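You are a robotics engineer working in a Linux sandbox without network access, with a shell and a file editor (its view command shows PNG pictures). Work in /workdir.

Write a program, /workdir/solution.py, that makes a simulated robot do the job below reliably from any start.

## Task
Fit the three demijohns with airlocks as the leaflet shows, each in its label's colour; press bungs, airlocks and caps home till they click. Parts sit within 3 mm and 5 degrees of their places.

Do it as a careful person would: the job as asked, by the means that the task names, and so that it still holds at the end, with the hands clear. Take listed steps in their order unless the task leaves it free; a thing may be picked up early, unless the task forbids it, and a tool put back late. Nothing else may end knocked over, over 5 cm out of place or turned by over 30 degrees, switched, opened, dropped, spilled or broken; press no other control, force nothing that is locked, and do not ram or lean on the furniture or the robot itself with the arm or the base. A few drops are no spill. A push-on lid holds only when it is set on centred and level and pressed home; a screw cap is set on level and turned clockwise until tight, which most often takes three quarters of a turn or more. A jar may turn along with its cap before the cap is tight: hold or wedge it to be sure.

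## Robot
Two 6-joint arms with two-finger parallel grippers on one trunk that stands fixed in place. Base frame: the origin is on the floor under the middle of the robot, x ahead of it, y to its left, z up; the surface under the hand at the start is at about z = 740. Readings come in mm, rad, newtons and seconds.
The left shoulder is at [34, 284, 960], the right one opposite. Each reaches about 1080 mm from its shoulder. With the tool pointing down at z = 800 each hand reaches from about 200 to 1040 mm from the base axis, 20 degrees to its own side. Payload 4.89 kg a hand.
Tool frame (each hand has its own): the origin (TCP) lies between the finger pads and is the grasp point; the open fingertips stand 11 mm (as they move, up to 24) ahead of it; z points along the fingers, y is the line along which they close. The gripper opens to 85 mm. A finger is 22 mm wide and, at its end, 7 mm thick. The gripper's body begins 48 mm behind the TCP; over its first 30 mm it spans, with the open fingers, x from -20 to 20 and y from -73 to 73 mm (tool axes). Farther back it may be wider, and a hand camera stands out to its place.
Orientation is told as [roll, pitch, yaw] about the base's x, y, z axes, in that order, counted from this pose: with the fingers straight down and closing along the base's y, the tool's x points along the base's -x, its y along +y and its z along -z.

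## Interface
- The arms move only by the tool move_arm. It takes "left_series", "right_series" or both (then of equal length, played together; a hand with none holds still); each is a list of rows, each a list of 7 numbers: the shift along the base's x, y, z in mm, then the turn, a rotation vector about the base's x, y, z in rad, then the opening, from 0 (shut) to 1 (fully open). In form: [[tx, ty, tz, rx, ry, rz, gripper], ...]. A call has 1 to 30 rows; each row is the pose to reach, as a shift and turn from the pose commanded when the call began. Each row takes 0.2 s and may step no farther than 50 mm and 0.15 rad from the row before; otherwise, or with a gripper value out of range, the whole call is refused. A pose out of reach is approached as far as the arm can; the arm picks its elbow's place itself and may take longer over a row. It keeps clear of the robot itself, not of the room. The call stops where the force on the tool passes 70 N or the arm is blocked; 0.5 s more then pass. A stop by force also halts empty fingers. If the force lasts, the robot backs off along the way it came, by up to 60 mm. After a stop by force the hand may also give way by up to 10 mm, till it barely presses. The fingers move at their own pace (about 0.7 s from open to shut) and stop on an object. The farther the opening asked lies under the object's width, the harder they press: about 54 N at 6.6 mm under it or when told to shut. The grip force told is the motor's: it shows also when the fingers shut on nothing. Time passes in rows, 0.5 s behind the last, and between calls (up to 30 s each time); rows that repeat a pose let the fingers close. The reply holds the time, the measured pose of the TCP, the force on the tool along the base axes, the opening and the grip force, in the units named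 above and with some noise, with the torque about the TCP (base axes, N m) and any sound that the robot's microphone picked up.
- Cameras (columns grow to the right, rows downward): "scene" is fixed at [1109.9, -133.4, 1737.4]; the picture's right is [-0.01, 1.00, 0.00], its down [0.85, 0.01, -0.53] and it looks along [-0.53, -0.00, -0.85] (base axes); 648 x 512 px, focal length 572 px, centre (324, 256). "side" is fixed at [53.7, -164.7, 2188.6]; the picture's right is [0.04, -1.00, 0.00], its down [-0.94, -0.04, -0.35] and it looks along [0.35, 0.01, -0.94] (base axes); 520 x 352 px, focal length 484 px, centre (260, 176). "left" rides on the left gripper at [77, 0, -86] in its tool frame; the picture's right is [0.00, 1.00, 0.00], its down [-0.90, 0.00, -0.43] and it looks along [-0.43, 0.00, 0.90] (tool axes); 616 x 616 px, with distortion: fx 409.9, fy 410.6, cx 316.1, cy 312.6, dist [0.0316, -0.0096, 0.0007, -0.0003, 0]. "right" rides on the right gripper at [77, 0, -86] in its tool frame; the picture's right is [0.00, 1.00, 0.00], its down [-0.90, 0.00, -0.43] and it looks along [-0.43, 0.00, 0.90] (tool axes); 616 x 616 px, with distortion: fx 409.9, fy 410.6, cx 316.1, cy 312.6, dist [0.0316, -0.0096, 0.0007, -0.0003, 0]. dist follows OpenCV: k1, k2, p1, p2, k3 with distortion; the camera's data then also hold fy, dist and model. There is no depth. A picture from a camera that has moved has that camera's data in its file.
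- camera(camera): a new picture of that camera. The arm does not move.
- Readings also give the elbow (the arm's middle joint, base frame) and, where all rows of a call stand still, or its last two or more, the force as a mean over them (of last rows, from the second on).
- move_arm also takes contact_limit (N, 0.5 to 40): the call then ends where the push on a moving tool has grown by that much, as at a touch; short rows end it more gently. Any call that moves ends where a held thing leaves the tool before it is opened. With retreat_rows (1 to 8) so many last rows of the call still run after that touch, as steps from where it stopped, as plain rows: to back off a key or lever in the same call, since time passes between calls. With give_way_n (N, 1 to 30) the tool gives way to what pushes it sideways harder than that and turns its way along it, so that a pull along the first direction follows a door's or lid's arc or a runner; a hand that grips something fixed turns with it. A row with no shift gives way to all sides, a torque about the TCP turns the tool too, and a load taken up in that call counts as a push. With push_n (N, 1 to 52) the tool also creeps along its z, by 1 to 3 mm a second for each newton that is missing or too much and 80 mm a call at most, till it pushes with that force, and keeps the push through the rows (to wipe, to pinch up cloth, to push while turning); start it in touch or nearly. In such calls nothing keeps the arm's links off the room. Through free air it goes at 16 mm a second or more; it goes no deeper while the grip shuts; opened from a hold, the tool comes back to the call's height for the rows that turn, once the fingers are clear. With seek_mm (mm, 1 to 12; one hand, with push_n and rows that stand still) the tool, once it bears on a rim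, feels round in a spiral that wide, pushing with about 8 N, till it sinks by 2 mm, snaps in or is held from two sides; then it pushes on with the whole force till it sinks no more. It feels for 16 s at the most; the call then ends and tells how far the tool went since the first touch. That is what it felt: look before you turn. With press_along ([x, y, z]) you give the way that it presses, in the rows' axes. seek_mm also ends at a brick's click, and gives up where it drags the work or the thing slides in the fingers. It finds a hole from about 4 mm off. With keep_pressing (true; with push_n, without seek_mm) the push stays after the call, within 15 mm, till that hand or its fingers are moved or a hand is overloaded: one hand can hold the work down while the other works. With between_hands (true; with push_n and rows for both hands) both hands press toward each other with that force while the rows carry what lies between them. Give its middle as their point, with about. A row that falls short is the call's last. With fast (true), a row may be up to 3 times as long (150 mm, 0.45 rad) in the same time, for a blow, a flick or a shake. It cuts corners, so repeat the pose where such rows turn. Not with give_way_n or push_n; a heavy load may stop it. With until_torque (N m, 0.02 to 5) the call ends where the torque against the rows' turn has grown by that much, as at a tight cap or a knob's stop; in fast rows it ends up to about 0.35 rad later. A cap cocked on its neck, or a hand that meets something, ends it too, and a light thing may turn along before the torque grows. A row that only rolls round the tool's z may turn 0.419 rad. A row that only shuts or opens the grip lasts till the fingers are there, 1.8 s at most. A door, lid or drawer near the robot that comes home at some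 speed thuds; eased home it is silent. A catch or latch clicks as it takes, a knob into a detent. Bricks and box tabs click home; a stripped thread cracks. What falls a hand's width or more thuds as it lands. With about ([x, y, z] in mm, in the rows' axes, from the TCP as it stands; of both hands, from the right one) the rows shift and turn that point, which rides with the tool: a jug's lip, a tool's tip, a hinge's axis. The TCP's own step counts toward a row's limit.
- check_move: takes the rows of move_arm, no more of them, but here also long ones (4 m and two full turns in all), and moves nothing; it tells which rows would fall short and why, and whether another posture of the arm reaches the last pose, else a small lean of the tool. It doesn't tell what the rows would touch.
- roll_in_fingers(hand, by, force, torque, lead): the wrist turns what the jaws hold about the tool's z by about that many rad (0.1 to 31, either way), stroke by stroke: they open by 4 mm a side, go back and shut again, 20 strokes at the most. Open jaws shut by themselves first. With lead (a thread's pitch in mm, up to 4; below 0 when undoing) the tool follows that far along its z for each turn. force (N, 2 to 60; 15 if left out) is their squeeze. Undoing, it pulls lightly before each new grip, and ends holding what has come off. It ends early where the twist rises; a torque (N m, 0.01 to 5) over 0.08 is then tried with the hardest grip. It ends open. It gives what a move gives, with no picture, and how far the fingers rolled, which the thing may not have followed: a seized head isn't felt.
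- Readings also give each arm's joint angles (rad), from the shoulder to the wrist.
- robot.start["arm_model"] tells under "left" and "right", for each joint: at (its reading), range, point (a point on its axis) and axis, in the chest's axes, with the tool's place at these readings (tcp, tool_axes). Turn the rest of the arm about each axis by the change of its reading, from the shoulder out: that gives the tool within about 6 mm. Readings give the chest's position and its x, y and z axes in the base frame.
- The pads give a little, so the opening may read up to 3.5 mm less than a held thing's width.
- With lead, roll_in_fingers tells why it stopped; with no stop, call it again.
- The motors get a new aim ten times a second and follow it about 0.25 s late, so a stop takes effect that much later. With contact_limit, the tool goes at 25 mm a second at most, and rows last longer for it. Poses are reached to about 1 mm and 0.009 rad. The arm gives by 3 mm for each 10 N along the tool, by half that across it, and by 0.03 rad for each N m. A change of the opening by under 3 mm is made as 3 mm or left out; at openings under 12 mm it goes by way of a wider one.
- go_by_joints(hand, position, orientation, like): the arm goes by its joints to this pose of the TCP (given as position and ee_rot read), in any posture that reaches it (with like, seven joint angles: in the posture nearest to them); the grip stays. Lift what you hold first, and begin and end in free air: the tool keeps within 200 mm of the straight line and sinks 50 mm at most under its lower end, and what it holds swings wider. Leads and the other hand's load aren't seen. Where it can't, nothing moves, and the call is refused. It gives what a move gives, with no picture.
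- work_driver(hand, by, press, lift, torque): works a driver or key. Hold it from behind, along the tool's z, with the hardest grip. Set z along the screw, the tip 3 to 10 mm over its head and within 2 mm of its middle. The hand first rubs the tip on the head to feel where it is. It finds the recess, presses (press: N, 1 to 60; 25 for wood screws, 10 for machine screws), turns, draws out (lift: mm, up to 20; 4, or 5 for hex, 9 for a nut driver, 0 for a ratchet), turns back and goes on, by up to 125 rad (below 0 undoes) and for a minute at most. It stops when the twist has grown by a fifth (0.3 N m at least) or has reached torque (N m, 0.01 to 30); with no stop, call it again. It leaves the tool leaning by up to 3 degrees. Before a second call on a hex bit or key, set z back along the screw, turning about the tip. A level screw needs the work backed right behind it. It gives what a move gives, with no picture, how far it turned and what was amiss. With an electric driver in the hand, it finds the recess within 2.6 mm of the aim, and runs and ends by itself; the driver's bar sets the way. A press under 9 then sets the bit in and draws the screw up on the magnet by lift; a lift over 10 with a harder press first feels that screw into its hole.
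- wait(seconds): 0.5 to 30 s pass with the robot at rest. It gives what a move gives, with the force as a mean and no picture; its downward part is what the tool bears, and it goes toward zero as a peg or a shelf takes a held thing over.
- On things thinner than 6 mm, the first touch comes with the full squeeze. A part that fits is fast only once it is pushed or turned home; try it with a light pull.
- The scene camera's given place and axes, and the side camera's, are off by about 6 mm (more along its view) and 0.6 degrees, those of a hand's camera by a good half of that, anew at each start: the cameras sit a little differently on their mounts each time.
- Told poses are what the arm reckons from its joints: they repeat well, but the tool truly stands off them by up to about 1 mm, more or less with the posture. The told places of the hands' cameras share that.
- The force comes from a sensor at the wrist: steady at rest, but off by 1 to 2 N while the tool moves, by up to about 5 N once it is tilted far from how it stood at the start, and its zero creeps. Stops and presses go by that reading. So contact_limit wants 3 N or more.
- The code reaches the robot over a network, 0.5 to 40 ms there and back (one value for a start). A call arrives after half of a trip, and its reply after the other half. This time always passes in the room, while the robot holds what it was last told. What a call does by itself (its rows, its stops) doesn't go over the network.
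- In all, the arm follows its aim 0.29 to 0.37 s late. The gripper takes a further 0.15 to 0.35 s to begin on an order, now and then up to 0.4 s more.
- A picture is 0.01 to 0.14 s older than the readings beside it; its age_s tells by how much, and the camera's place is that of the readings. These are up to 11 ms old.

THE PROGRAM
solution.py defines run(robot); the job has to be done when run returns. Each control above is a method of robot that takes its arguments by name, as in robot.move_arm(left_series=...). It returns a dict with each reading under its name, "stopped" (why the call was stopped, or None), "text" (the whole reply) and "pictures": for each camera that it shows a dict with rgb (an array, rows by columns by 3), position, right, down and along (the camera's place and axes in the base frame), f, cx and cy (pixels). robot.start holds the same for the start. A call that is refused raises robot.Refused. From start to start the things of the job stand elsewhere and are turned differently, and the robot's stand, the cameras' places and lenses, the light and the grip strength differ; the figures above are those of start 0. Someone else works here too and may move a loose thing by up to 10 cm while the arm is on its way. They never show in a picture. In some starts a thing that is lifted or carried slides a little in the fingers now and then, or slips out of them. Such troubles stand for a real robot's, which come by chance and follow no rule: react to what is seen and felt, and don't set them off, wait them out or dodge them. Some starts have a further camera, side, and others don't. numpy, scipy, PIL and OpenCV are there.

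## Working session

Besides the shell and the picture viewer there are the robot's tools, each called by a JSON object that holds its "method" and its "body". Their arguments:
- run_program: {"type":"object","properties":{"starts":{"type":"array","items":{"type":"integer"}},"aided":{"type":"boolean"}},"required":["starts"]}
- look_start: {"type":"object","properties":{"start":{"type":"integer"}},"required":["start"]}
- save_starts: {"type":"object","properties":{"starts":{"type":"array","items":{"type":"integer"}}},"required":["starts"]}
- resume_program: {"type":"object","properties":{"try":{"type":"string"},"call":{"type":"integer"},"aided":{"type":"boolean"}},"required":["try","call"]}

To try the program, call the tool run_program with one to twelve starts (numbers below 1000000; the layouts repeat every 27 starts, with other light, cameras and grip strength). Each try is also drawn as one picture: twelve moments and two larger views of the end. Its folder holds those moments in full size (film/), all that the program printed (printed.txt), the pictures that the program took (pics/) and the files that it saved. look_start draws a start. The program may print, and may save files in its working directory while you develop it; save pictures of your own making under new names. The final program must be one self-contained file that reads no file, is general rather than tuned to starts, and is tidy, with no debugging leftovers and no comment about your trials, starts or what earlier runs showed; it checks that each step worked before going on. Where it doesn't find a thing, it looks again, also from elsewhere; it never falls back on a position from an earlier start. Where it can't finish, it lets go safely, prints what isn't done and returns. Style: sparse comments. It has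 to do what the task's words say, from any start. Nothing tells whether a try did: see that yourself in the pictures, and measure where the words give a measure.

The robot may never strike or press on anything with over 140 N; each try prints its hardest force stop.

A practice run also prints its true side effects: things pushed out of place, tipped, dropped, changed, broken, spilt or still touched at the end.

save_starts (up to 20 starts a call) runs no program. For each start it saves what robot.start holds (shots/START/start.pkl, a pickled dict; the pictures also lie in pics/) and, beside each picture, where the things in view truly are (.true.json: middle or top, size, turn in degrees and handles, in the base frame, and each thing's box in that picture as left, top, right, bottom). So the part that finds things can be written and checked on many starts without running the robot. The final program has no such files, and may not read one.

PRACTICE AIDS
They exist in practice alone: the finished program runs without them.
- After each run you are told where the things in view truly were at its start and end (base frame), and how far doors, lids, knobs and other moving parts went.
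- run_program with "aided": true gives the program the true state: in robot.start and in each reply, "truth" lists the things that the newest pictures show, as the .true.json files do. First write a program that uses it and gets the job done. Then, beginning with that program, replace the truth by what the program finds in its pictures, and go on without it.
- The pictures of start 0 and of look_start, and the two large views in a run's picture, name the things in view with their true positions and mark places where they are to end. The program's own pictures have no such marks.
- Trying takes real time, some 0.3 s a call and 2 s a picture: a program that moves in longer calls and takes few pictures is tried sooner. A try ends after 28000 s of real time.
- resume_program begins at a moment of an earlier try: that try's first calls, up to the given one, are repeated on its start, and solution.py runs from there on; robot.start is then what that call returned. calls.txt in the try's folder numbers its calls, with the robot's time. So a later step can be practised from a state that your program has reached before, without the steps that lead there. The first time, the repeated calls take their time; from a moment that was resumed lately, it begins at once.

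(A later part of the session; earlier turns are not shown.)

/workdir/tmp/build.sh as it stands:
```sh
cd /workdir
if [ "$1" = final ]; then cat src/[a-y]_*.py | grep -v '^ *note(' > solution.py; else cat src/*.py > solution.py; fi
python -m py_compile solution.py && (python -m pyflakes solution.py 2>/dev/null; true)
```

```bash
cd /workdir && cat src/c_hand.py src/d_scene.py
```

```text
# ---------------------------------------------------------------- one arm with its gripper and camera

class Hand:
    def __init__(self, robot, side):
        start = robot.start
        self.robot, self.side = robot, side
        self.arm = Kinematics(start['arm_model'][side], np.array(start['chest position']))
        self.read(start)
        data = start['pictures'][side]
        eye, axes = told_pose(data)
        self.mount = ((eye - self.place) @ self.axes, self.axes.T @ axes)
        self.balance = white_balance(data['rgb'])
        self.correction = np.zeros(6)
        self.first_picture = Picture(data, self, self.opening)
        self.asked = min(self.opening, WIDEST)
        self.held = None    # a part, in the tool frame
        self.clicked = False

    def read(self, reply):
        self.place = np.array(reply[f'{self.side}_position'], float)
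        self.axes = Rotation.from_euler('xyz', reply[f'{self.side}_ee_rot']).as_matrix() @ DOWN
        self.opening = reply[f'{self.side}_grip_width']
        self.grip = reply[f'{self.side}_finger_force']

    @property
    def posture(self):
        return self.arm.inverse(self.place, self.axes)[0]

    @property
    def load(self):
        return self.held.carried_to(self.place, self.axes)

    def grips(self):
        return self.grip > 4 and abs(self.opening - 2 * self.held.shape.radius) < 5

    def picture(self):
        return Picture(self.robot.camera(camera=self.side)['pictures'][self.side], self, self.opening)

    def play(self, poses, **options):
        """Goes through (place, axes) poses; tells whether a touch ended the move."""
        while poses:
            rows = [np.concatenate([place - self.place, turn_between(self.axes, axes), [self.asked / WIDEST]])
                    for place, axes in poses[:30]]
            rows = list(itertools.takewhile(lambda row: norm(row[3:6]) < 2.2, rows))
            try:
                reply = self.robot.move_arm(**{f'{self.side}_series': np.array(rows).tolist()}, **options)
            except self.robot.Refused as refusal:
                raise Setback(f'a move was refused: {refusal}') from None
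            self.read(reply)
            self.clicked |= bool(re.search(r'heard:.*(snap|click)', reply['text']))
            if self.held and not self.grips():
                raise Setback(f'the {self.held} is not in the fingers')
            if reply['stopped']:
                if 'as was asked' in reply['stopped']:
                    return True
                raise Setback(reply['stopped'])
            if 'push_n' not in options and norm(self.place - poses[len(rows) - 1][0]) > 8:
                raise Setback(f'the {self.side} hand fell short')
            poses = poses[len(rows):]
        return False

    def straight(self, places, axes=None, step=30.0):
        """Poses along straight lines through the places; the tool turns on the first."""
        axes = self.axes if axes is None else axes
        poses, spin = [], turn_between(axes, self.axes)
        for start, end in zip([self.place, *places], places):
            count = int(max(norm(end - start) / step, norm(spin) / 0.1)) + 1
            poses += [(end + left * (start - end), turn(left * spin) @ axes) for left in np.arange(count)[::-1] / count]
            spin = 0 * spin
        return poses

    def glide(self, places, axes=None, step=30.0):
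        poses = self.straight(places, axes, step)
        self.play(poses + poses[-1:])

    def creep(self, places, axes=None, step=30.0, limit=7.0):
        """Moves slowly and stops at a touch; tells whether there was one."""
        return self.play(self.straight(places, axes, step), contact_limit=limit)

    def settle(self, place, axes):
        for _ in range(3):
            if norm(place - self.place) < 0.35 and norm(turn_between(self.axes, axes)) < 0.008:
                break
            self.glide([place], axes, step=4.0)

    def open_to(self, width):
        self.asked = float(np.clip(width, 0, WIDEST))
        self.play([(self.place, self.axes)])

    def push_down(self, force, **options):
        self.play([(self.place, self.axes)] * 4, push_n=force, press_along=[0, 0, -1], **options)


# ---------------------------------------------------------------- what stands where

class Room:
    """A map of the table: where it is bare, and what stands on it besides the things of the job.

    Walls rise at its far and right edges. The leaflet leans back, wooden things are low, and
    whatever else is not seen to be bare counts as tall.
    """
    STEP = 5.0

    def __init__(self):
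        self.cells = table_grid(np.arange(200, 1450, self.STEP), np.arange(-1100, 850, self.STEP))
        self.bare = np.zeros(self.cells.shape[:2], bool)
        self.votes = np.zeros(self.bare.shape + (3,), np.float32)

    def take_in(self, picture, stand, parts, screens):
        clear = picture.clear_of(screens)
        ground = picture.table | picture.silhouette([s for part in parts for s in part.solids()], 8)
        layers = np.dstack([ground, clear, picture.masks['wood'], picture.masks['white']]) & clear[..., None]
        seen = sample(layers.astype(np.float32), picture.project(self.cells))
        seen *= (norm(self.cells - picture.eye) < 780)[..., None]
        self.bare |= seen[..., 0] > 0.5
        if stand:
            self.bare |= stand.hull().distance(self.cells) < 20
        self.votes += seen[..., 1:]
        self.outline()

    def outline(self):
        rows, columns = (np.flatnonzero(self.bare.sum(axis) > 8) for axis in (1, 0))
        self.far, self.right = self.cells[rows[-1], columns[0], :2]
        on_table = np.zeros_like(self.bare)
        on_table[rows[0]:rows[-1], columns[0]:columns[-1]] = True
        taken = on_table & ~morph(self.bare, cv2.MORPH_CLOSE, 2)
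        wood, white = (taken & (self.votes[..., i] > 0.45 * self.votes[..., 0]) for i in (1, 2))
        wood = morph(morph(wood, cv2.MORPH_CLOSE, 2), cv2.MORPH_OPEN, 1)
        labels, count = ndimage.label(morph(morph(white, cv2.MORPH_CLOSE, 5), cv2.MORPH_OPEN, 4))
        leaflet = labels == 1 + np.argmax(np.bincount(labels.ravel(), minlength=2)[1:])
        self.leaflet_front = self.cells[leaflet, 0].min(initial=self.far)
        tall = morph(taken & ~wood & ~leaflet, cv2.MORPH_OPEN, 4)
        self.fields = np.dstack([cv2.distanceTransform((~mask).astype(np.uint8), cv2.DIST_L2, 5) - 0.5
                                 for mask in (wood, leaflet, tall, taken | ~on_table)]) * self.STEP

    def lookup(self, points):
        index = np.clip(np.rint((points[..., :2] - self.cells[0, 0, :2]) / self.STEP).astype(int),
                        0, np.array(self.bare.shape) - 1)
        return self.fields[index[..., 0], index[..., 1]]

    def gap(self, points):
        x, y, height = points[..., 0], points[..., 1], points[..., 2] - TABLE
        over_leaflet = np.maximum((height - 10 - 1.3 * (x - self.leaflet_front)) / 1.64, height - 250)
        things = np.maximum(self.lookup(points)[..., :3], np.stack([height - 32, over_leaflet, height - 170], -1))
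        return np.minimum(things.min(-1), np.minimum(self.far - x, y - self.right))


class Way(NamedTuple):
    """A straight-sided approach, from a safe hover down to a goal."""
    hand: Hand
    axes: np.ndarray
    places: list
    opening: float
    held: Part
    fits: bool = False    # whether the part can be fitted from this grasp


def turned_onto(source, target, steps=24):
    """Tool axes that point a direction of the tool frame along the target, all round it."""
    def frame(axis, side):
        side = unit(side - axis * (side @ axis))
        return np.stack([axis, side, np.cross(axis, side)], 1)
    level = np.cross(Z, target) if abs(target[2]) < 0.9 else Y
    return turn(np.outer(np.arange(steps) * 2 * np.pi / steps, target)) @ frame(target, level) @ frame(source, Y).T


def leaning(angle):
    """The axis of a part in the tool frame; at 0 its top points to the wrist."""
    return np.array([-np.sin(angle), 0.0, -np.cos(angle)])


def pad_reach(part, direction, opening):
    """How far the pads stand out from the TCP in a direction of the tool frame."""
    tip = fingertip(2 * part.shape.radius)
    return (11 * abs(direction[0]) + (opening / 2 + 7) * abs(direction[1])
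            + max(tip * direction[2], (tip - 38) * direction[2]))


def best_hold(part, axis, opening, floors):
    """The part between the pads, in the tool frame, or None.

    floors are (direction, distance): the pads may not reach farther that way from its middle.
    """
    shape = part.shape
    tip = fingertip(2 * shape.radius)
    centres = table_grid(np.arange(-20.0, 21), tip + np.arange(-24, 30, 0.5)).reshape(-1, 3)[:, [0, 2, 1]] * [1, 0, 1]
    for direction, distance in floors:
        centres = centres[pad_reach(part, direction, opening) - centres @ direction <= distance]
    if not len(centres):
        return None
    wide = np.concatenate([np.arange(low + 0.5, high) for outer, _, low, high in shape.tubes
                           if outer > shape.radius - 1])
    x, _, z = (centres.T[..., None] + np.outer(axis, wide - shape.length / 2)[:, None])
    contact = np.clip(np.minimum(11 - abs(x), 18 - abs(z - tip + 18)) / 7, 0, 1).sum(1)
    best = np.argmax(contact - 0.04 * abs(centres[:, 0]) - 0.03 * abs(centres[:, 2] - tip + 10))
    return replace(part, centre=centres[best], axis=axis) if contact[best] > 1.5 else None


def fit_for_seat(held):
    """Whether a part lies in the fingers so that it can be fitted."""
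    shape = held.shape
    reach = pad_reach(held, -held.axis, 0) + held.centre @ held.axis + shape.length / 2
    usual = leaning(np.radians(75) if held.kind == 'airlock' else 0)
    return reach < shape.depth + 4 and angle_between(held.axis, usual) < 0.6


def rests_flat_next(part):
    """A part that stands on its head is laid flat first, and then stood up."""
    return part.kind == 'airlock' or part.axis[2] < -0.7


class Scene:
    """Keeps track of all things, and finds collision-free ways among them."""
    WIDE, CLOSE = 18.0, 3.0    # least clearance when travelling and when creeping
    WARY = 100.0               # the stand is loose, so travel keeps this much farther from its sides

    def __init__(self, hands):
        self.hands = hands
        self.room = Room()
        self.stand = None
        self.loose = []

    def wanted(self):
        fitted = self.stand.fitted if self.stand else ()
        kinds = {c: [k for k in STEPS if k != 'float' and (c, k) not in fitted] for c in COLOURS}
        return {**kinds, 'white': ['float']}

    def take_in(self, picture, load=None):
        screens = (self.stand.solids() if self.stand else []) + (load.solids() if load else [])
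        found = picture.parts[:] = find_parts(picture, screens, self.wanted(), self.loose)
        kept = []
        for old in self.loose:
            rivals = [new for new in found if norm(new.centre - old.centre) < 30
                      or new.colour == 'white' and min(s.distance(new.centre) for s in old.solids()) < 6]
            others = [s for part in self.loose + found if norm(part.centre - old.centre) > 30 for s in part.solids()]
            share = colour_share(picture, old, screens + others)
            if share is not None and share < 0.15 or any(new.score > old.score - 0.08 for new in rivals):
                continue
            kept.append(old)
            found = [new for new in found if new not in rivals]
        self.loose = kept + found
        if picture.eye[2] > TABLE + 200 and picture.table.mean() > 0.05:
            self.room.take_in(picture, self.stand, found, screens)

    def gap(self, points, ignore=None, wary=False):
        """Distance of points from everything but the table top and the robot."""
        result = self.room.gap(points)
        if self.stand:
            distance = self.stand.hull(self.WARY * wary).distance(points)
            near = distance < 70
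            if near.any() and not wary:
                distance[near] = np.min([s.distance(points[near]) for s in self.stand.solids()], axis=0)
            result = np.minimum(result, distance)
        low = points[..., 2] < TABLE + 110
        if low.any():
            cloud, distance = points[low], result[low]
            bounds = Box((cloud.max(0) + cloud.min(0)) / 2, np.eye(3), np.ptp(cloud, axis=0) / 2)
            for part in self.loose:
                if part is not ignore and bounds.distance(part.centre) < 110:
                    for solid in part.solids()[:3]:
                        distance = np.minimum(distance, solid.distance(cloud))
            result[low] = distance
        return result

    def clearance(self, hand, places, axes, opening, held=None, ignore=None, wary=False, tips=True):
        """The least gap round the arm and what it holds, for each pose; below 0 out of reach."""
        axes = np.broadcast_to(axes, (len(places), 3, 3))
        posture, ok = hand.arm.inverse(places, axes)
        result = np.full(len(places), -1e3)
        if not ok.any():
            return result
        places, axes, balls, radii = hand.arm.forward(posture[ok])
        fingertips, body = gripper_points(round(opening), 22.0 if wary else 10.0)
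        cloud = [body] + [fingertips] * tips + [s.corners()[::2] for s in (held.solids() if held else [])]
        points = np.concatenate([balls, places[:, None] + np.concatenate(cloud) @ np.swapaxes(axes, 1, 2)], 1)
        over_table = points[..., 2] - TABLE
        if not wary:
            over_table[:, len(radii) + len(body):] = np.inf
        gaps = np.minimum(self.gap(points, ignore, wary), over_table)
        gaps[:, :len(radii)] -= radii
        result[ok] = gaps.min(1)
        return result

    def other(self, hand):
        return self.hands[1 - self.hands.index(hand)]

    def apart(self, hand, places, axes):
        """The gap between the two arms, for each pose of one."""
        def balls(arm, posture):
            place, frame, centres, radii = arm.forward(posture)
            return np.concatenate([centres, (place - 55 * frame[..., 2])[..., None, :]], -2), np.append(radii, 110)
        ours, radii = balls(hand.arm, hand.arm.inverse(places, axes)[0])
        theirs, _ = balls(self.other(hand).arm, self.other(hand).posture)
        return (norm(ours[:, :, None] - theirs) - radii[:, None] - radii).min((1, 2))

    def route(self, hand, place, axes, opening):
        """Poses that take the hand to a pose through free air."""
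        def between(a, b, step, spin):
            for count in itertools.count(max(1, int(abs(b - a).max() / spin))):
                places, frames = hand.arm.forward(np.linspace(a, b, count + 1))[:2]
                if (norm(np.diff(places, axis=0)).max() < step
                        and norm(turn_between(frames[:-1], frames[1:])).max() < spin):
                    return places[1:], frames[1:]

        def clearance(places, frames):
            return np.minimum(self.apart(hand, places, frames),
                              self.clearance(hand, places, frames, max(opening, hand.opening), hand.held, wary=True))

        start, goal = hand.posture, hand.arm.inverse(place, axes)[0]
        places, frames = hand.arm.forward(np.linspace(start, goal, 3))[:2]
        vias = [(p + Z * rise - back * unit((p - hand.arm.base) * [1, 1, 0]), f) for p, f in zip(places, frames)
                for rise in (0, 60, 130, 220) for back in (0, 110, 240) if rise or back]
        places, frames = (np.array(column) for column in zip(*vias))
        free = clearance(places, frames) > self.WIDE
        nodes = np.vstack([start, goal, hand.arm.inverse(places[free], frames[free])[0]])
        spots = hand.arm.forward(nodes)[0]
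        costs = 4 + norm(spots[:, None] - spots) / 45 + abs(nodes[:, None] - nodes).max(-1) / 0.24
        at_start = clearance(hand.place[None], hand.axes[None])[0]
        checked = set()
        while True:
            length, before = dijkstra(costs, indices=0, return_predecessors=True)
            if not np.isfinite(length[1]):
                raise Setback(f'no free way for the {hand.side} hand')
            chain = [1]
            while chain[0]:
                chain.insert(0, before[chain[0]])
            for a, b in zip(chain, chain[1:]):
                least = self.WIDE - 3 if a else np.clip(at_start - 2, 0, self.WIDE - 3)
                if (a, b) not in checked and clearance(*between(nodes[a], nodes[b], 25, 0.13)).min() < least:
                    costs[a, b] = np.inf
                    break
                checked.add((a, b))
            else:
                poses = []
                for a, b in zip(chain, chain[1:]):
                    poses += zip(*between(nodes[a], nodes[b], 44, 0.13))
                    poses += poses[-1:]
                return poses

    def way_down(self, hand, place, axes, opening, held, rise, run, ignore=None, tips=True):
        """A way to a place: it ends with a drop by rise, after a straight run of about that length or more."""
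        knee = place + Z * rise
        drop = np.linspace(place, knee, 4)
        if self.clearance(hand, drop, axes, opening, ignore=ignore, tips=tips).min() < self.CLOSE:
            return None
        back = -axes[:, 2]
        for direction in [back] + [unit(back + Z), Z] * bool(back[2] < 0.99):
            lengths = np.arange(10.0, 340, 10)
            places = knee + np.outer(lengths, direction)
            safe = np.flatnonzero(self.clearance(hand, places, axes, opening, held, wary=True) > self.WIDE)
            if len(safe):
                end = safe[np.argmin(abs(lengths[safe] - run))]
                if self.clearance(hand, places[:end + 1], axes, opening, held, ignore).min() > self.CLOSE:
                    return Way(hand, axes, [places[end], knee, place], opening, held)
        return None

    def ranked(self, hand, places, frames, opening, ignore=None, tips=True, least=CLOSE):
        """The cost of each pose that is free, with its index."""
        gaps = np.concatenate([self.clearance(hand, places[i:i + 100], frames[i:i + 100], opening,
                                              ignore=ignore, tips=tips) for i in range(0, len(places), 100)])
        postures = hand.arm.inverse(places, frames)[0]
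        costs = (0.2 * np.maximum(18 - gaps, 0) ** 2 + 2 * abs(postures - hand.posture).max(1)
                 + 20 * np.maximum(0.6 - postures[:, 2], 0) + 6 * abs(postures[:, 4]))
        return sorted((costs[i], i) for i in np.flatnonzero(gaps > least))

    def way_to_seat(self, hand, held, seat, opening, carrying=True):
        frames = turned_onto(held.axis, Z)
        places = seat.centre - frames @ held.centre
        row = self.stand.axes[:, 1]
        options = [(cost - 4 * frames[i, :, 1] @ row, i)
                   for cost, i in self.ranked(hand, places, frames, opening, tips=False)]
        for _, i in sorted(options)[:12]:
            way = self.way_down(hand, places[i], frames[i], opening, held if carrying else None,
                                seat.shape.mouth - seat.shape.seat + 6, 50, tips=False)
            if way:
                return way._replace(held=held)
        return None

    def way_to_press(self, seat):
        """With the fingertips on top of a part, or with their lower corners if the tool must lean."""
        for lean, hand in itertools.product(np.radians([0, 15, -15, 30, -30]), self.hands):
            axis = leaning(lean)
            touch = np.array([11 * np.sign(lean), 0, fingertip(PRESSING)])
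            way = self.way_to_seat(hand, replace(seat, centre=touch - axis * seat.shape.length / 2, axis=axis),
                                   seat, PRESSING, carrying=False)
            if way:
                return way
        return None

    def open_spots(self, hands, origin, ignore):
        """Free places on the table that all these hands reach, best first."""
        spots = self.room.cells[::5, ::5].reshape(-1, 3)
        space = np.minimum(self.gap(spots + Z * 10, ignore), self.room.lookup(spots)[:, 3])
        away = np.array([norm((spots - hand.arm.base)[:, :2]) for hand in hands])
        merit = (np.minimum(space, 95) + 0.4 * np.minimum(self.stand.hull().distance(spots), 160)
                 - 0.03 * norm(spots - origin) - 0.1 * abs(away - 580).max(0))
        usable = (space > 55) & (away.min(0) > 400) & (away.max(0) < 850) & (spots[:, 1] > self.room.right + 230)
        while usable.any():
            spot = spots[usable][np.argmax(merit[usable])]
            usable &= norm(spots - spot) > 70
            yield spot

    def way_to_table(self, hand, held, flat, fitter, origin, ignore=None):
        """A way to set a part down, upright or flat, where the fitting hand can take it."""
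        opening = 2 * held.shape.radius + 12
        for spot in itertools.islice(self.open_spots({hand, fitter}, origin, ignore), 8):
            outward = bearing(spot - fitter.arm.base)
            goals = [heading(outward + a) for a in np.radians([0, 45, -45, 90, -90])] if flat else [Z]
            frames = np.concatenate([turned_onto(held.axis, axis) for axis in goals])
            frames = frames[(frames[:, 2, 2] < -0.45) & (abs(frames[:, 2, 1]) < 0.3)]
            if not len(frames):
                return None
            places = resting(held.kind, held.colour, spot, goals[0]).centre - frames @ held.centre
            options = [(cost + 40 * abs(frames[i, 2, 1]), i) for cost, i in self.ranked(hand, places, frames, opening, ignore)]
            for _, i in sorted(options)[:4]:
                way = self.way_down(hand, places[i], frames[i], opening, held, 30, 50, ignore)
                if way:
                    return way
        return None

    def fitter(self, seat):
        """The hand that reaches a seat best."""
        return min(self.hands, key=lambda hand: norm((seat.centre - hand.arm.base)[:2]))

    def grasps(self, part, floor, thorough):
        """Free grasps of a part, cheapest first, as (hand, place, axes, opening, held).

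        floor gives, for the part's axis in the tool frame, the limit to the pads where it is set down.
        """
        options = []
        steps, plays, least = (72, (9,), self.CLOSE) if thorough else (24, (14, 9), 7)
        for play in plays:
            opening = 2 * part.shape.radius + play
            holds, known = [], {}
            for lean in np.arange(steps) * 2 * np.pi / steps:
                axis = leaning(lean)
                for axes in turned_onto(axis, part.axis, steps):
                    key = (lean, *np.round(axes[2], 2))
                    if axes[2, 2] < -0.62 and key not in known:
                        floors = [(-axes[2], part.centre[2] - TABLE - 1.5), floor(axis)]
                        known[key] = best_hold(part, axis, opening, floors)
                    if known.get(key):
                        holds.append((part.centre - axes @ known[key].centre, axes, known[key]))
            if holds:
                places, frames, helds = (np.array(column) for column in zip(*holds))
                extra = 30 * np.arccos(np.minimum(-frames[:, 2, 2], 1)) + 30 * abs(frames[:, 2, 1]) + 14 - play
                options += [(cost + extra[i], (hand, places[i], frames[i], opening, helds[i])) for hand in self.hands
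                            for cost, i in self.ranked(hand, places, frames, opening, part, least=least)]
        return [grasp for _, grasp in sorted(options, key=lambda option: option[0])]

    def first_grasp(self, part, floor, onward, thorough):
        """The best way to take a part such that onward(hand, held) finds a way to go on with it."""
        goes_on, tried = {}, 0
        for hand, place, axes, opening, held in self.grasps(part, floor, thorough):
            key = (hand, *np.round(held.axis, 2))
            if key not in goes_on:
                goes_on[key] = onward(hand, held)
            if goes_on[key]:
                way, tried = self.way_down(hand, place, axes, opening, held, 35, 70, part), tried + 1
                if way or tried > 40:
                    return way
        return None

    def way_to_grasp(self, part, seat, to_fit=True):
        """A grasp from which the part can be fitted, else one from which it can be laid in a better place."""
        shape, flat = part.shape, rests_flat_next(part)

        def over_seat(axis):
            return -axis, shape.depth - shape.length / 2

        def over_table(axis):
            return (unit(Z - axis * axis[2]), shape.radius - 1.5) if flat else (-axis, shape.length / 2 - 1.5)

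        def to_seat(hand, held):
            return fit_for_seat(held) and self.way_to_seat(hand, held, seat, 2 * shape.radius + 10)

        def to_table(hand, held):
            return self.way_to_table(hand, held, flat, self.fitter(seat), part.centre, part)

        aims = [(over_seat, to_seat)] * (to_fit and not part.upset) + [(over_table, to_table)]
        for thorough, (floor, onward) in itertools.product((False, True), aims):
            way = self.first_grasp(part, floor, onward, thorough)
            if way:
                return way._replace(fits=onward is to_seat)
        return None
```

```bash
cd /workdir && cat src/e_job.py src/z_dev.py
```

```text
# ---------------------------------------------------------------- the job

class Job:
    TRIES = 9

    def __init__(self, robot):
        self.hands = [Hand(robot, side) for side in ('right', 'left')]
        self.scene = Scene(self.hands)
        self.busy = None          # the hand at work; the other one is parked
        self.album = []           # pictures for the calibration; None once that is done
        self.last_place = {}      # where each part was last seen or held
        self.doubtful = False     # whether the latest picture failed to bear out a stand that had not moved
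        self.done = set()

    # ------------------------------------------------------------ getting about

    def park(self, hand):
        outward = np.sign(hand.arm.base[1])
        for angle in outward * np.array([0.3, 0.15, 0, -0.15, -0.3, -0.45]):
            place, axes = hand.arm.base + 430 * heading(angle) + Z * 200, turn(Z * angle) @ DOWN
            if self.scene.clearance(hand, place[None], axes, WIDEST, wary=True)[0] > 2 * Scene.WIDE:
                if norm(place - hand.place) > 10:
                    hand.play(self.scene.route(hand, place, axes, hand.asked))
                return

    def travel(self, hand, place, axes, opening):
        if hand is not self.busy:
            self.park(self.scene.other(hand))
            self.busy = hand
        poses = self.scene.route(hand, place, axes, hand.asked if hand.held else opening)
        if not hand.held:
            hand.asked = min(opening, WIDEST)
        hand.play(poses)

    def back_off(self, hand):
        """From among things up into free air."""
        scene, lengths = self.scene, np.arange(0.0, 330, 10)
        inward = unit((hand.arm.base - hand.place) * [1, 1, 0])
        best = (-np.inf, None)
        for direction in (Z, -hand.axes[:, 2], unit(Z - hand.axes[:, 2]), unit(Z + 0.3 * inward), unit(Z + inward)):
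            places = hand.place + np.outer(lengths, direction)
            safe = scene.clearance(hand, places, hand.axes, hand.opening, hand.held, wary=True) > Scene.WIDE
            if safe[0]:
                return
            if safe.any():
                end = np.argmax(safe) + 1
                merit = np.minimum(scene.clearance(hand, places[1:end], hand.axes, hand.opening), 10)
                merit = merit.min() + 0.3 * merit.mean() + 2 * direction[2]
                best = max(best, (merit, places[end - 1]), key=lambda option: option[0])
        hand.creep([hand.place + Z * 80 if best[1] is None else best[1]], limit=25)

    def arrive(self, plan):
        """Goes to the hover of the way that plan gives, and looks, till the way stands as planned."""
        looked = None
        for _ in range(6):
            way = plan()
            hand = way.hand
            if (hand is looked and norm(way.places[0] - hand.place) < 25
                    and norm(turn_between(hand.axes, way.axes)) < 0.15):
                if not hand.held:
                    hand.asked = way.opening
                hand.glide(way.places[:1], way.axes, step=10)
                return way
            self.travel(hand, way.places[0], way.axes, way.opening)
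            looked = hand if self.look(hand) else None
        raise Setback('things keep changing')

    def withdraw(self, way):
        hand = way.hand
        hand.play(hand.straight([np.append(hand.place[:2], way.places[1][2])], step=12))
        hand.glide([way.places[0]], way.axes, step=25)

    # ------------------------------------------------------------ looking

    def digest(self, picture):
        """Takes in what a picture shows; tells whether the stand is where it was."""
        scene, hand = self.scene, picture.hand
        if hand.held:
            self.check_hold(picture)
        load = hand.held and hand.held.carried_to(picture.tool_place, picture.tool_axes)
        if scene.stand:
            fit = track_stand(picture, scene.stand, scene.stand.centre, load.solids() if load else [],
                              5.0 if self.album is None else 14.0)
            note('stand', picture, fit)
            if fit.count > 80 and fit.support < 0.33:
                if not self.doubtful:
                    return False
            elif fit.count > 150:
                scene.stand = fit.thing
        scene.take_in(picture, load)
        return True

    def look(self, hand):
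        """Tells whether the hand has stayed in place; it leaves it to find a stand that has moved."""
        picture = hand.picture()
        if self.album is not None:
            self.album.append(picture.afresh())
        stayed = self.digest(picture)
        self.doubtful = False
        if not stayed:
            self.locate_stand(hand)
        return stayed

    def views(self, hands, spots, screens):
        """High poses within reach, each with the spots that it shows."""
        grid = table_grid(np.arange(400, 901, 100), np.arange(-650, 451, 100)).reshape(-1, 3) + Z * 350
        places, frames = (np.array(column) for column in zip(*itertools.product(grid, turned_onto(-Z, Z, 8))))
        views = []
        for hand in hands:
            sample_picture = hand.first_picture
            usable = np.pad(sample_picture.clear_of([])[20:-20, 20:-20], 20)
            usable = morph(usable, cv2.MORPH_ERODE, 12).astype(np.float32)
            within = hand.arm.inverse(places, frames)[1]
            for place, axes in zip(places[within], frames[within]):
                eye = place + axes @ hand.mount[0]
                alike = sample_picture.tool_place + (spots - place) @ axes @ sample_picture.tool_axes.T
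                shown = (sample(usable, sample_picture.project(alike)[None])[0] > 0.5) & (norm(spots - eye) < 620)
                views.append((hand, place, axes, shown & ~hidden(spots, eye, screens)))
        return views

    def go_to_view(self, views, weights):
        """Moves to the view that shows the most weight, and takes it off the list; gives it, or None."""
        def merit(view):
            hand, place, axes, shown = view
            effort = norm(place - hand.place) / 4000 + norm(turn_between(hand.axes, axes)) / 20
            return weights[shown].sum() * (1 - effort - 0.25 * (hand is not self.busy))
        views.sort(key=merit)
        while views and weights[views[-1][3]].sum() >= 1:
            hand, place, axes, _ = view = views.pop()
            if self.scene.clearance(hand, place[None], axes, WIDEST, hand.held, wary=True)[0] > Scene.WIDE:
                self.travel(hand, place, axes, WIDEST)
                return view
        return None

    def stand_in(self, pictures):
        rough, old = find_stand(pictures), self.scene.stand
        if rough is None or old and rough.colours != old.colours:
            return None
        rough = rough.with_parts(old.fitted if old else ())
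        fits = [track_stand(picture, rough, rough.centre, reach=14) for picture in pictures]
        fit = max(fits, key=lambda f: f.support * f.count)
        note('found', pictures[0], fit)
        return fit.thing if fit.support > 0.4 and fit.count > 200 else None

    def locate_stand(self, hand=None):
        old = self.scene.stand
        middle, span = (old.centre, 260) if old else (np.array([700.0, 0, TABLE]), 500)
        spots = middle + Z * 30 + table_grid([-130, -55, 20], np.linspace(-span, span, 13)).reshape(-1, 3) * [1, 1, 0]
        views = [view for view in self.views([hand] if hand else self.hands, spots, []) if view[1][0] < middle[0] - 60]
        weights = np.ones(len(spots))
        for _ in range(6):
            view = self.go_to_view(views, weights)
            if view is None:
                break
            picture = view[0].picture()
            stand = self.stand_in([picture])
            if stand:
                self.doubtful = bool(old) and norm(stand.centre - old.centre) < 4
                self.scene.stand = stand
                self.digest(picture)
                return
            weights[view[3]] *= 0.6
        raise Setback('the stand is not to be seen')

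    def search(self, found, near=None):
        """Looks over the table, view by view, till found() or till nothing is left to see."""
        scene = self.scene
        spots = scene.room.cells[::6, ::6].reshape(-1, 3) + Z * 12
        spots = spots[scene.stand.hull().distance(spots) > 12]
        views = self.views([self.busy] if self.busy and self.busy.held else self.hands, spots, [scene.stand.hull(6)])
        unseen = np.ones(len(spots))
        focus = 1 if near is None else 0.2 + 3 * np.exp(-(norm((spots - near)[:, :2]) / 130) ** 2)
        for count in range(24):
            bare = morph(scene.room.bare, cv2.MORPH_DILATE, 12)
            index = np.rint((spots[:, :2] - scene.room.cells[0, 0, :2]) / Room.STEP).astype(int)
            weights = unseen * focus * bare[index[:, 0], index[:, 1]]
            if found(max(weights[view[3]].sum() for view in views)):
                return True
            view = self.go_to_view(views, weights)
            if view is None:
                return False
            if self.look(view[0]):
                unseen[view[3]] *= 0.04
        return found(0)

    def calibrate_camera(self, hand):
        """Views one part from all round, which shows how the camera truly sits on its mount."""
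        scene = self.scene
        marks = sorted((part for part in scene.loose if not part.lying and part.score > 0.85),
                       key=lambda part: abs(norm((part.centre - hand.arm.base)[:2]) - 560)
                       - min(scene.stand.hull().distance(part.centre), 250))
        for mark, angle in itertools.product(marks[:1], (-2.1, -0.7, 0.7, 2.1)):
            axes = turn(Z * (bearing(mark.centre - hand.arm.base) + angle)) @ DOWN
            places = mark.centre + np.outer(np.arange(110, 330, 20), Z)
            free = scene.clearance(hand, places, axes, WIDEST, wary=True) > Scene.WIDE
            if free.any():
                self.travel(hand, places[np.argmax(free)], axes, WIDEST)
                self.look(hand)
        sightings = [(picture, part) for picture in self.album if picture.hand is hand
                     for part in picture.parts if part.score > 0.85 and not part.lying]
        hand.correction, miss = calibrate(sightings)
        note('calibrated', hand, len(sightings), miss)

    def survey(self):
        scene = self.scene
        pictures = [hand.first_picture for hand in self.hands]
        scene.stand = self.stand_in(pictures)
        for picture in pictures:
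            scene.take_in(picture)
        self.album += [picture.afresh() for picture in pictures]
        if not scene.stand:
            self.locate_stand()
        self.search(lambda gain: gain < 12 or gain < 40 and not self.missing())
        for hand in sorted(self.hands, key=lambda hand: hand is not self.busy):
            self.calibrate_camera(hand)
        scene.room = Room()
        for picture in self.album:
            self.digest(picture.afresh())
        self.album = None

    def candidates(self, seat):
        return sorted((part for part in self.scene.loose if str(part) == str(seat)), key=lambda part: -part.score)

    def missing(self):
        stand = self.scene.stand
        seats = [str(stand.seat(kind, colour)) for kind in STEPS for colour in COLOURS
                 if (colour, kind) not in stand.fitted]
        return Counter(seats) - Counter(str(part) for part in self.scene.loose if part.score > 0.8)

    # ------------------------------------------------------------ taking and laying down

    def check_hold(self, picture):
        """Measures how the part lies in the fingers."""
        hand = picture.hand
        place, axes = picture.tool_place, picture.tool_axes
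        pivot = place + axes[:, 2] * (fingertip(hand.opening) - 8)
        fit = fit_edges(picture, hand.held.carried_to(place, axes), pivot,
                        [twist(axes[:, 0] * 4), twist(axes[:, 2] * 4), twist(spin=axes[:, 1] * 0.1), twist(axes[:, 1] * 0.6)])
        note('hold', picture, fit)
        if fit.support > 0.35:
            hand.held = fit.thing.seen_from(place, axes)

    def take(self, part, seat, to_fit=True):
        """Picks a part up; gives the way by which it did."""
        scene = self.scene

        def plan():
            nonlocal part
            near = [p for p in self.candidates(seat) if norm(p.centre - part.centre) < 130]
            if not near:
                raise Setback(f'the {seat} is not where it was')
            part = min(near, key=lambda p: norm(p.centre - part.centre))
            self.last_place[str(part)] = part.centre
            way = scene.way_to_grasp(part, seat, to_fit)
            if not way:
                raise Blocked(part)
            return way

        way = self.arrive(plan)
        hand = way.hand
        note('grasp', way, part)
        if hand.creep(way.places[1:]):
            raise Setback(f'something is in the way of the {part}')
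        picture = hand.picture()
        others = scene.stand.solids()
        fit = refine_resting(picture, part, others)
        share = colour_share(picture, fit.thing, others)
        note('at grasp', picture, fit, share)
        scene.loose.remove(part)
        if fit.support < 0.35 or share is not None and share < 0.25:
            raise Setback(f'the {part} is not between the fingers')
        shift = (fit.thing.centre - way.axes @ way.held.centre - hand.place) * [1, 1, 0]
        if norm(shift) > 1.5:
            hand.creep([hand.place + shift], step=3)
        held = fit.thing.seen_from(hand.place, hand.axes)
        hand.held = replace(held, centre=held.centre * [1, 0, 1], axis=unit(held.axis * [1, 0, 1]))
        hand.open_to(2 * part.shape.radius - part.shape.squeeze)
        self.withdraw(way)
        return way

    def lay_down(self, hand, seat, flat):
        def plan():
            for goal in (flat, True):
                way = self.scene.way_to_table(hand, hand.held, goal, self.scene.fitter(seat), hand.place)
                if way:
                    return way
            raise Setback(f'no place to lay the {seat} down')

        way = self.arrive(plan)
        note('lay', way)
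        if hand.creep([way.places[1], way.places[2] + Z * 6]):
            raise Setback('something is in the way on the table')
        hand.creep([way.places[2] - Z * 2], step=2, limit=4)
        self.scene.loose.append(replace(hand.load, score=0.75))
        hand.held = None
        hand.open_to(way.opening)
        self.withdraw(way)
        self.look(hand)

    def shift(self, part):
        """Moves a part to an open spot."""
        colour = COLOURS[1] if part.kind == 'float' else part.colour
        seat = self.scene.stand.seat(part.kind, colour)
        way = self.take(part, seat, to_fit=False)
        self.lay_down(way.hand, seat, rests_flat_next(part))

    def clear_the_back(self):
        """Brings forward the parts that the growing stacks would put out of reach."""
        scene = self.scene
        for kind in STEPS[1:]:
            for part in [p for p in scene.loose if p.kind == kind and p.score > 0.75]:
                bare = scene.stand
                if bare.hull().distance(part.centre) > 250 or part not in scene.loose:
                    continue
                colour = COLOURS[1] if kind == 'float' else part.colour
                scene.stand = bare.with_parts(itertools.product(COLOURS, STEPS[:STEPS.index(kind) + 1]))
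                free = any(scene.grasps(part, lambda axis: (-axis, part.shape.length / 2), False))
                scene.stand = bare
                note('back', part, free)

    # ------------------------------------------------------------ fitting

    def aim(self, hand, kind, colour):
        """Looks at the held part and its seat; gives the tool's pose with the part home, and the error."""
        scene = self.scene
        picture = hand.picture()
        self.check_hold(picture)
        load = hand.held.carried_to(picture.tool_place, picture.tool_axes)
        stand = replace(scene.stand, focus=colour)
        fit = fit_edges(picture, stand, stand.centre, [twist(X * 4), twist(Y * 4)], load.solids())
        note('mouth', picture, fit)
        if fit.support < 0.3:
            self.doubtful = False
            raise Setback(f'the {colour} demijohn is not where it was')
        seat = fit.thing.seat(kind, colour)
        tilt = np.cross(load.axis, Z)
        axes = turn(tilt * (norm(tilt) > 0.025)) @ picture.tool_axes
        return seat.centre - axes @ hand.held.centre, axes

    def insert(self, hand, kind, colour):
        scene, shape = self.scene, KINDS[kind]
        opening = 2 * shape.radius + 10

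        def plan():
            way = fit_for_seat(hand.held) and scene.way_to_seat(hand, hand.held, scene.stand.seat(kind, colour), opening)
            if not way:
                raise Awkward()
            return way

        way = self.arrive(plan)
        note('seat', way)
        if hand.creep(way.places[1:2]):
            raise Setback(f'something is in the way over the {colour} demijohn')
        travel = shape.mouth - shape.seat
        for attempt in range(4):
            home, axes = self.aim(hand, kind, colour)
            if norm((home - hand.place)[:2]) > 3 or norm(turn_between(hand.axes, axes)) > 0.06:
                hand.settle(home + Z * (travel + 6), axes)
                home, axes = self.aim(hand, kind, colour)
            hand.settle(home + Z * (travel + 3), axes)
            note('aimed', hand, home)
            hand.clicked = False
            spare = -2.0
            if kind == 'float':    # the fingers do not fit into the cup
                tips = home[2] - pad_reach(hand.held, -hand.held.axis, 0)
                spare = max(0.0, TABLE + KINDS['cap'].mouth + 1 - tips)
            touched = hand.creep([home + Z * spare], axes, step=2.5, limit=4)
            proud = hand.place[2] - home[2]
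            note('descended', hand, touched, proud, travel)
            if not touched or proud < travel - shape.lead:
                break
            hand.glide([home + Z * (travel + 6)], axes, step=5)
        else:
            raise Setback(f'the {hand.held} does not go in')
        if shape.push and not hand.clicked:
            hand.push_down(shape.push)
            note('pushed', hand, hand.place[2] - home[2])
        hand.held = None
        hand.open_to(opening)
        scene.stand = scene.stand.with_parts([(colour, kind)])
        if hand.clicked or not shape.push:
            self.done.add((colour, kind))
        self.withdraw(way)

    def press(self, kind, colour):
        """Presses a part home with the fingertips."""
        def plan():
            way = self.scene.way_to_press(self.scene.stand.seat(kind, colour))
            if not way:
                raise Setback(f'no way to press the {colour} {kind}')
            return way

        way = self.arrive(plan)
        hand = way.hand
        hand.clicked = False
        if hand.creep(way.places[1:2]):
            raise Setback(f'something is in the way over the {colour} demijohn')
        touched = hand.creep([way.places[2] - Z * 4], step=3, limit=4)
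        note('touched', hand, touched, hand.place[2] - way.places[2][2])
        if touched:
            hand.push_down(50)
        proud = hand.place[2] - way.places[2][2]
        note('pressed', hand, proud)
        self.withdraw(way)
        if hand.clicked or touched and abs(proud) < 1:
            self.done.add((colour, kind))

    def fetch(self, seat):
        """Gets the part for a seat into a hand, by way of the table where one grasp won't do."""
        if not self.candidates(seat):
            self.search(lambda gain: self.candidates(seat), self.last_place.get(str(seat)))
        parts = self.candidates(seat)
        if not parts:
            raise Setback(f'the {seat} is not to be seen')
        part = min(parts, key=lambda p: norm(p.centre - seat.centre) - 2000 * min(p.score, 0.8))
        way = self.take(part, seat)
        if not way.fits:
            self.lay_down(way.hand, seat, rests_flat_next(part))

    def advance(self, kind, colour):
        """Takes the next step towards having this part fitted."""
        seat = self.scene.stand.seat(kind, colour)
        hand = self.busy
        if (colour, kind) in self.scene.stand.fitted:
            self.press(kind, colour)
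        elif not hand.held:
            self.fetch(seat)
        else:
            try:
                self.insert(hand, kind, colour)
            except Awkward:
                self.lay_down(hand, seat, kind == 'airlock')

    def recover(self):
        hand = self.busy
        if hand.held and not hand.grips():
            self.last_place[str(hand.held)] = hand.load.centre
            hand.held = None
        self.back_off(hand)
        self.look(hand)

    def persist(self, step, finished):
        """Repeats a step till the work is finished; tells whether it is."""
        setbacks = 0
        for _ in range(4 * self.TRIES):
            if finished() or setbacks == self.TRIES:
                break
            try:
                step()
            except Setback as setback:
                print(f'Trying again: {setback}')
                setbacks += 1
                with suppress(Setback):
                    self.recover()
        return finished()

    def work(self):
        if not self.persist(self.survey, lambda: self.album is None):
            return
        for kind, colour in itertools.product(STEPS, self.scene.stand.colours):
            note('step', kind, colour)
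            if not self.persist(lambda: self.advance(kind, colour), lambda: (colour, kind) in self.done):
                return

    def finish(self):
        for hand in self.hands:
            with suppress(Setback):
                self.back_off(hand)
                self.park(hand)
        left = [f'{colour} {kind}' for kind in STEPS for colour in COLOURS if (colour, kind) not in self.done]
        print('Not done: ' + ', '.join(left) if left else 'All three demijohns are fitted.')


def run(robot):
    job = Job(robot)
    job.work()
    job.finish()


# ---------------------------------------------------------------- DEV
import pickle, time, traceback
np.set_printoptions(precision=1, suppress=True, linewidth=200)
class Spy:
    def __init__(s, robot):
        s.robot, s.start, s.Refused = robot, robot.start, robot.Refused
        s.calls = s.pics = 0; s.truth = {}; s.clock = 0; s.last = robot.start; s.log = open('log.txt', 'w'); s.T = robot.start.get('truth'); s.t0 = time.time(); s.inside = 0
    def say(s, *a):
        print(f'[{s.calls} p{s.pics} {s.clock:.0f}s]', *a, file=s.log, flush=True)
    def move_arm(s, **kw):
        t = time.time(); r = s.robot.move_arm(**kw); s.inside += time.time() - t; s.calls += 1; s.clock = r['clock']; s.last = r
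        extra = [l for l in r['text'].split('\n') if not l.startswith(('left', 'right', 'chest', 'clock', 'truth'))]
        if extra: s.say('   .', ' | '.join(extra)[:230])
        return r
    def camera(s, **kw):
        t = time.time(); r = s.robot.camera(**kw); s.inside += time.time() - t; s.calls += 1; s.pics += 1; s.T = r.get('truth')
        return r
SPY = JOB = None
def true_of(part):
    if not SPY.T: return None
    c = [t for t in SPY.T if t['name'].endswith(part.kind) and (part.kind == 'float' or t['name'].startswith(part.colour))]
    return min(c, key=lambda t: norm(t['centre'] - part.centre)) if c else None
def vs(part):
    t = true_of(part)
    return '' if t is None else f"err {part.centre - t['centre']} tilt {np.degrees(angle_between(part.axis, Z)):.0f}/{t['tilt']}"
def vs_stand(st):
    t = [t for t in SPY.T or [] if 'stand' in t['name']]
    return f"{st.centre[:2]} {np.degrees(st.yaw):.1f}" + (f" err {(st.centre - t[0]['centre'])[:2]} {np.degrees(st.yaw) - t[0]['yaw'] - 90:.1f}" if t else '')
def keep(tag, picture, thing):
    h = picture.hand
    state = dict(tag=tag, data={k: v for k, v in picture.data.items() if k != 'rgb'}, side=h.side, opening=picture.opening, mount=h.mount, balance=h.balance, correction=h.correction,
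                 thing=dict(vars(thing)), held=h.held and dict(vars(h.held)), stand=JOB.scene.stand and dict(vars(JOB.scene.stand)), loose=[dict(vars(p)) for p in JOB.scene.loose], truth=SPY.T, pic=SPY.pics)
    with open('states.pkl', 'ab') as f: pickle.dump(state, f)
def note(tag, *a):
    say = SPY.say
    if tag in ('stand', 'found', 'mouth'):
        keep(tag, a[0], a[1].thing)
        if a[1].count > 20: say(tag, a[0].hand.side, f'{a[1].support:.2f}/{a[1].count}', vs_stand(a[1].thing))
    elif tag == 'hold':
        p, f = a; keep(tag, p, f.thing); h = f.thing.seen_from(p.tool_place, p.tool_axes); o = p.hand.held
        say(tag, f'{f.support:.2f}/{f.count}', 'moved', h.centre - o.centre, f'{np.degrees(np.cross(o.axis, h.axis)[1]):.1f}deg', vs(f.thing), 'w', p.hand.opening, p.hand.grip)
    elif tag == 'at grasp':
        p, f, share = a; keep(tag, p, f.thing); say(tag, f'{f.support:.2f}/{f.count}', share and round(share, 2), f.thing.centre, vs(f.thing))
    elif tag in ('grasp', 'seat', 'lay'):
        w = a[0]; g = JOB.scene.clearance(w.hand, w.places[-1][None], w.axes, w.opening, ignore=a[1] if len(a) > 1 else None, tips=tag != 'seat')[0]
        say(tag, w.hand.side, w.places[-1], 'hover', w.places[0] - w.places[-1], 'z', w.axes[:, 2] * 10, 'x', w.axes[:, 0] * 10, f'gap {g:.0f}', 'held', w.held.centre, 'fits' * w.fits, vs(a[1]) if len(a) > 1 else '')
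    elif tag == 'calibrated':
        say(tag, a[0].side, a[0].correction[:3], np.degrees(a[0].correction[3:]) * 10, a[1:])
    elif tag == 'aimed':
        say(tag, 'off', (a[0].place - a[1]))
    elif tag in ('descended', 'pushed', 'touched', 'pressed'):
        h = a[0]; say(tag, *[np.round(v, 1) for v in a[1:]], 'click' * h.clicked, 'F', SPY.last[h.side + '_ft_force'], 'w', h.opening, h.grip)
    elif tag == 'step':
        if a == (STEPS[0], JOB.scene.stand.colours[0]):
            r = JOB.scene.room; say('room far', r.far, 'right', r.right, 'leaflet', r.leaflet_front, 'missing', dict(JOB.missing()))
            for p in JOB.scene.loose: say('    ', p, p.centre, round(p.score, 2), 'UPSET' * p.upset)
            im = np.dstack([r.fields[..., i] < 0 for i in range(3)]).astype('u1') * 200 + r.bare[..., None].astype('u1') * 55
            cv2.imwrite('room.png', cv2.resize(im, None, fx=2, fy=2, interpolation=0))
        say('=====', *a, f'real {time.time() - SPY.t0:.0f} in robot {SPY.inside:.0f}')
    else:
        say(tag, *a)
_print = print
def print(*a, **kw):
    if 'file' not in kw and SPY: SPY.say('!!!', *a)
    _print(*a, **kw)
def run(robot):
    global SPY, JOB
    SPY = Spy(robot)
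    JOB = Job(SPY)
    try:
        JOB.work()
        JOB.finish()
    except Exception:
        print(traceback.format_exc())
    print(f'calls {SPY.calls} pics {SPY.pics} clock {SPY.clock:.0f} real {time.time() - SPY.t0:.0f} in robot {SPY.inside:.0f}')
```

```bash
cd /workdir && bash tmp/build.sh && cat tmp/lib.py
```

```text
import pickle, json, time, sys, glob, os
for f in sorted(glob.glob('/workdir/src/[a-y]_*.py')):
    exec(compile(open(f).read(), f, 'exec'))
np.set_printoptions(precision=2, suppress=True, linewidth=160)
NAMES={'neck collar':'collar','bung':'bung','airlock':'airlock','dust cap':'cap'}
def truth_parts(T):
    parts=[];stand=None;holder=None
    for t in T:
        n=t['name']; c=np.array(t['centre'],float)
        if n=='demijohn stand':
            stand=Stand(np.array([c[0],c[1],TABLE]),np.radians((t['yaw']+90+90)%180-90),('blue','yellow','red'))
        elif n=='bell float': kind,col='float','white'
        elif n.split(' ',1)[1] in NAMES: kind,col=NAMES[n.split(' ',1)[1]],n.split()[0]
        else: holder=t; continue
        if n!='demijohn stand':
            ax=Z if t['tilt']<30 else -Z if t['tilt']>150 else -heading(np.radians(t['yaw']))
            parts.append(Part(kind,col,c,ax))
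    return parts,stand,holder
class FakeHand:
    def __init__(s, start, side):
        p=np.array(start[side+'_position']); R=Rotation.from_euler('xyz',start[side+'_ee_rot']).as_matrix()@DOWN
        e,A=told_pose(start['pictures'][side]); s.mount=((e-p)@R,R.T@A)
        s.opening=start[side+'_grip_width']; s.balance=white_balance(start['pictures'][side]['rgb']); s.correction=np.zeros(6); s.side=side
def load_start(n):
    s=pickle.load(open(f'/workdir/shots/{n}/start.pkl','rb'))
    T={}
    for f in glob.glob(f'/workdir/shots/{n}/pics/*.true.json'):
        for t in json.load(open(f))['things']: T[(t['name'],tuple(t['centre']))]=t
    T=list(T.values())
    if not any('stand' in t['name'] for t in T):
        c={3:(770,-240),8:(820,-140),14:(720,-90),24:None}.get(n%27)
        if c is None:
            pics=[Picture(s['pictures'][k],FakeHand(s,k),85) for k in ('left','right')]
            c=find_stand(pics).centre[:2]; c=np.round((c-[20,10])/50)*50+[20,10]
        T.append(dict(name='demijohn stand',centre=[c[0],c[1],827],yaw=-90))
    return s,T
def draw(pic, things, im=None, col=(0,255,0), sc=1, others=()):
    if im is None: im=cv2.resize(np.clip(pic.rgb,0,255).astype('u1')[...,::-1],None,fx=sc,fy=sc,interpolation=cv2.INTER_CUBIC)
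    for t in things:
        P,_=t.edges(pic.eye); P=P[pic.shows(P,t.solids()+pic.gripper+list(others))]
        for u,v in (pic.project(P)+0.5)*sc-0.5: im[int(round(v)),int(round(u))]=col
    return im
def montage(L,cols,name='/workdir/tmp/a.jpg'):
    L=list(L)
    while len(L)%cols: L.append(L[0]*0)
    cv2.imwrite(name,np.vstack([np.hstack(L[i:i+cols]) for i in range(0,len(L),cols)]),[1,93])
S0=pickle.load(open('/workdir/shots/0/start.pkl','rb'))
def old_pic(name, side='right'):
    d=pickle.load(open('/workdir/runs/'+name+'.pkl','rb')); h=FakeHand(S0,side); h.opening=d.get('w',85)
    return Picture(d['pic'],h,h.opening),d
def draw_boxes(pic,boxes,im,col=(0,255,255),sc=1):
    for b in boxes:
        C=b.corners()
        for i,j in itertools.combinations(range(8),2):
            if bin(i^j).count('1')==1:
                P=np.linspace(C[i],C[j],20); P=P[(P-pic.eye)@pic.axes[:,2]>15]
                if len(P)>1: cv2.polylines(im,[(((pic.project(P)+.5)*sc-.5)*16).astype('i4')],False,col,1,cv2.LINE_AA,4)
    return im
```

{"method": "run_program", "body": {"starts": [0], "aided": true}}

```text
start 0: the program ran to its end; ended at 94 s after 46 calls; force stops 0; side effects: none; picture: runs/009_start0/film.png
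truly, at the start (base frame, mm): red neck collar middle [566.0, -29.0, 746.0], turned -90.0 degrees; bell float middle [467.0, -51.0, 755.0], turned 118.0 degrees; yellow neck collar middle [790.0, -106.0, 746.0], turned -110.0 degrees; bell float middle [413.0, 74.0, 755.0], turned -44.0 degrees; blue neck collar middle [622.0, 290.0, 746.0], turned 112.0 degrees; bell float middle [623.0, -352.0, 755.0], turned 97.0 degrees; red bung middle [686.0, 120.0, 754.0], turned 135.0 degrees; red airlock middle [834.0, -229.0, 759.0], turned -160.0 degrees; red dust cap middle [520.0, -213.0, 750.0], turned 154.0 degrees; yellow bung middle [867.0, 89.0, 754.0], turned 144.0 degrees; yellow airlock middle [841.0, -313.0, 759.0], turned -11.0 degrees; yellow dust cap middle [532.0, -574.0, 750.0], turned 56.0 degrees; blue bung middle [459.0, 15.0, 754.0], turned -114.0 degrees; blue airlock middle [572.0, -435.0, 759.0], turned -101.0 degrees; blue dust cap middle [387.0, -211.0, 750.0], turned -5.0 degrees; demijohn stand middle [670.0, -140.0, 827.0], turned -90.0 degrees
truly, at the end (base frame, mm): red neck collar middle [566.0, -29.0, 746.0], turned -90.0 degrees; bell float middle [467.0, -51.0, 755.0], turned 118.0 degrees; yellow neck collar middle [790.0, -106.0, 746.0], turned -110.0 degrees; bell float middle [413.0, 74.0, 755.0], turned -44.0 degrees; blue neck collar middle [622.0, 290.0, 746.0], turned 112.0 degrees; bell float middle [623.0, -352.0, 755.0], turned 97.0 degrees; red bung middle [686.0, 120.0, 754.0], turned 135.0 degrees; red airlock middle [834.0, -229.0, 759.0], turned -160.0 degrees; red dust cap middle [520.0, -213.0, 750.0], turned 154.0 degrees; yellow bung middle [867.0, 89.0, 754.0], turned 144.0 degrees; yellow airlock middle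 [841.0, -313.0, 759.0], turned -11.0 degrees; yellow dust cap middle [532.0, -574.0, 750.0], turned 56.0 degrees; blue bung middle [459.0, 15.0, 754.0], turned -114.0 degrees; blue airlock middle [572.0, -435.0, 759.0], turned -101.0 degrees; blue dust cap middle [387.0, -211.0, 750.0], turned -5.0 degrees
solution.py:956: RuntimeWarning: overflow encountered in multiply
  self.fields = np.dstack([cv2.distanceTransform((~mask).astype(np.uint8), cv2.DIST_L2, 5) - 0.5
Trying again: no free way for the left hand
Trying again: no free way for the left hand
Trying again: no free way for the left hand
Trying again: no free way for the left hand
Trying again: no free way for the left hand
Trying again: no free way for the left hand
Trying again: no free way for the left hand
Trying again: no free way for the left hand
Trying again: no free way for the left hand
Not done: red collar, yellow collar, blue collar, red bung, yellow bung, blue bung, red airlock, yellow airlock, blue airlock, red float, yellow float, blue float, red cap, yellow cap, blue cap
calls 46 pics 26 clock 94 real 123 in robot 69
```

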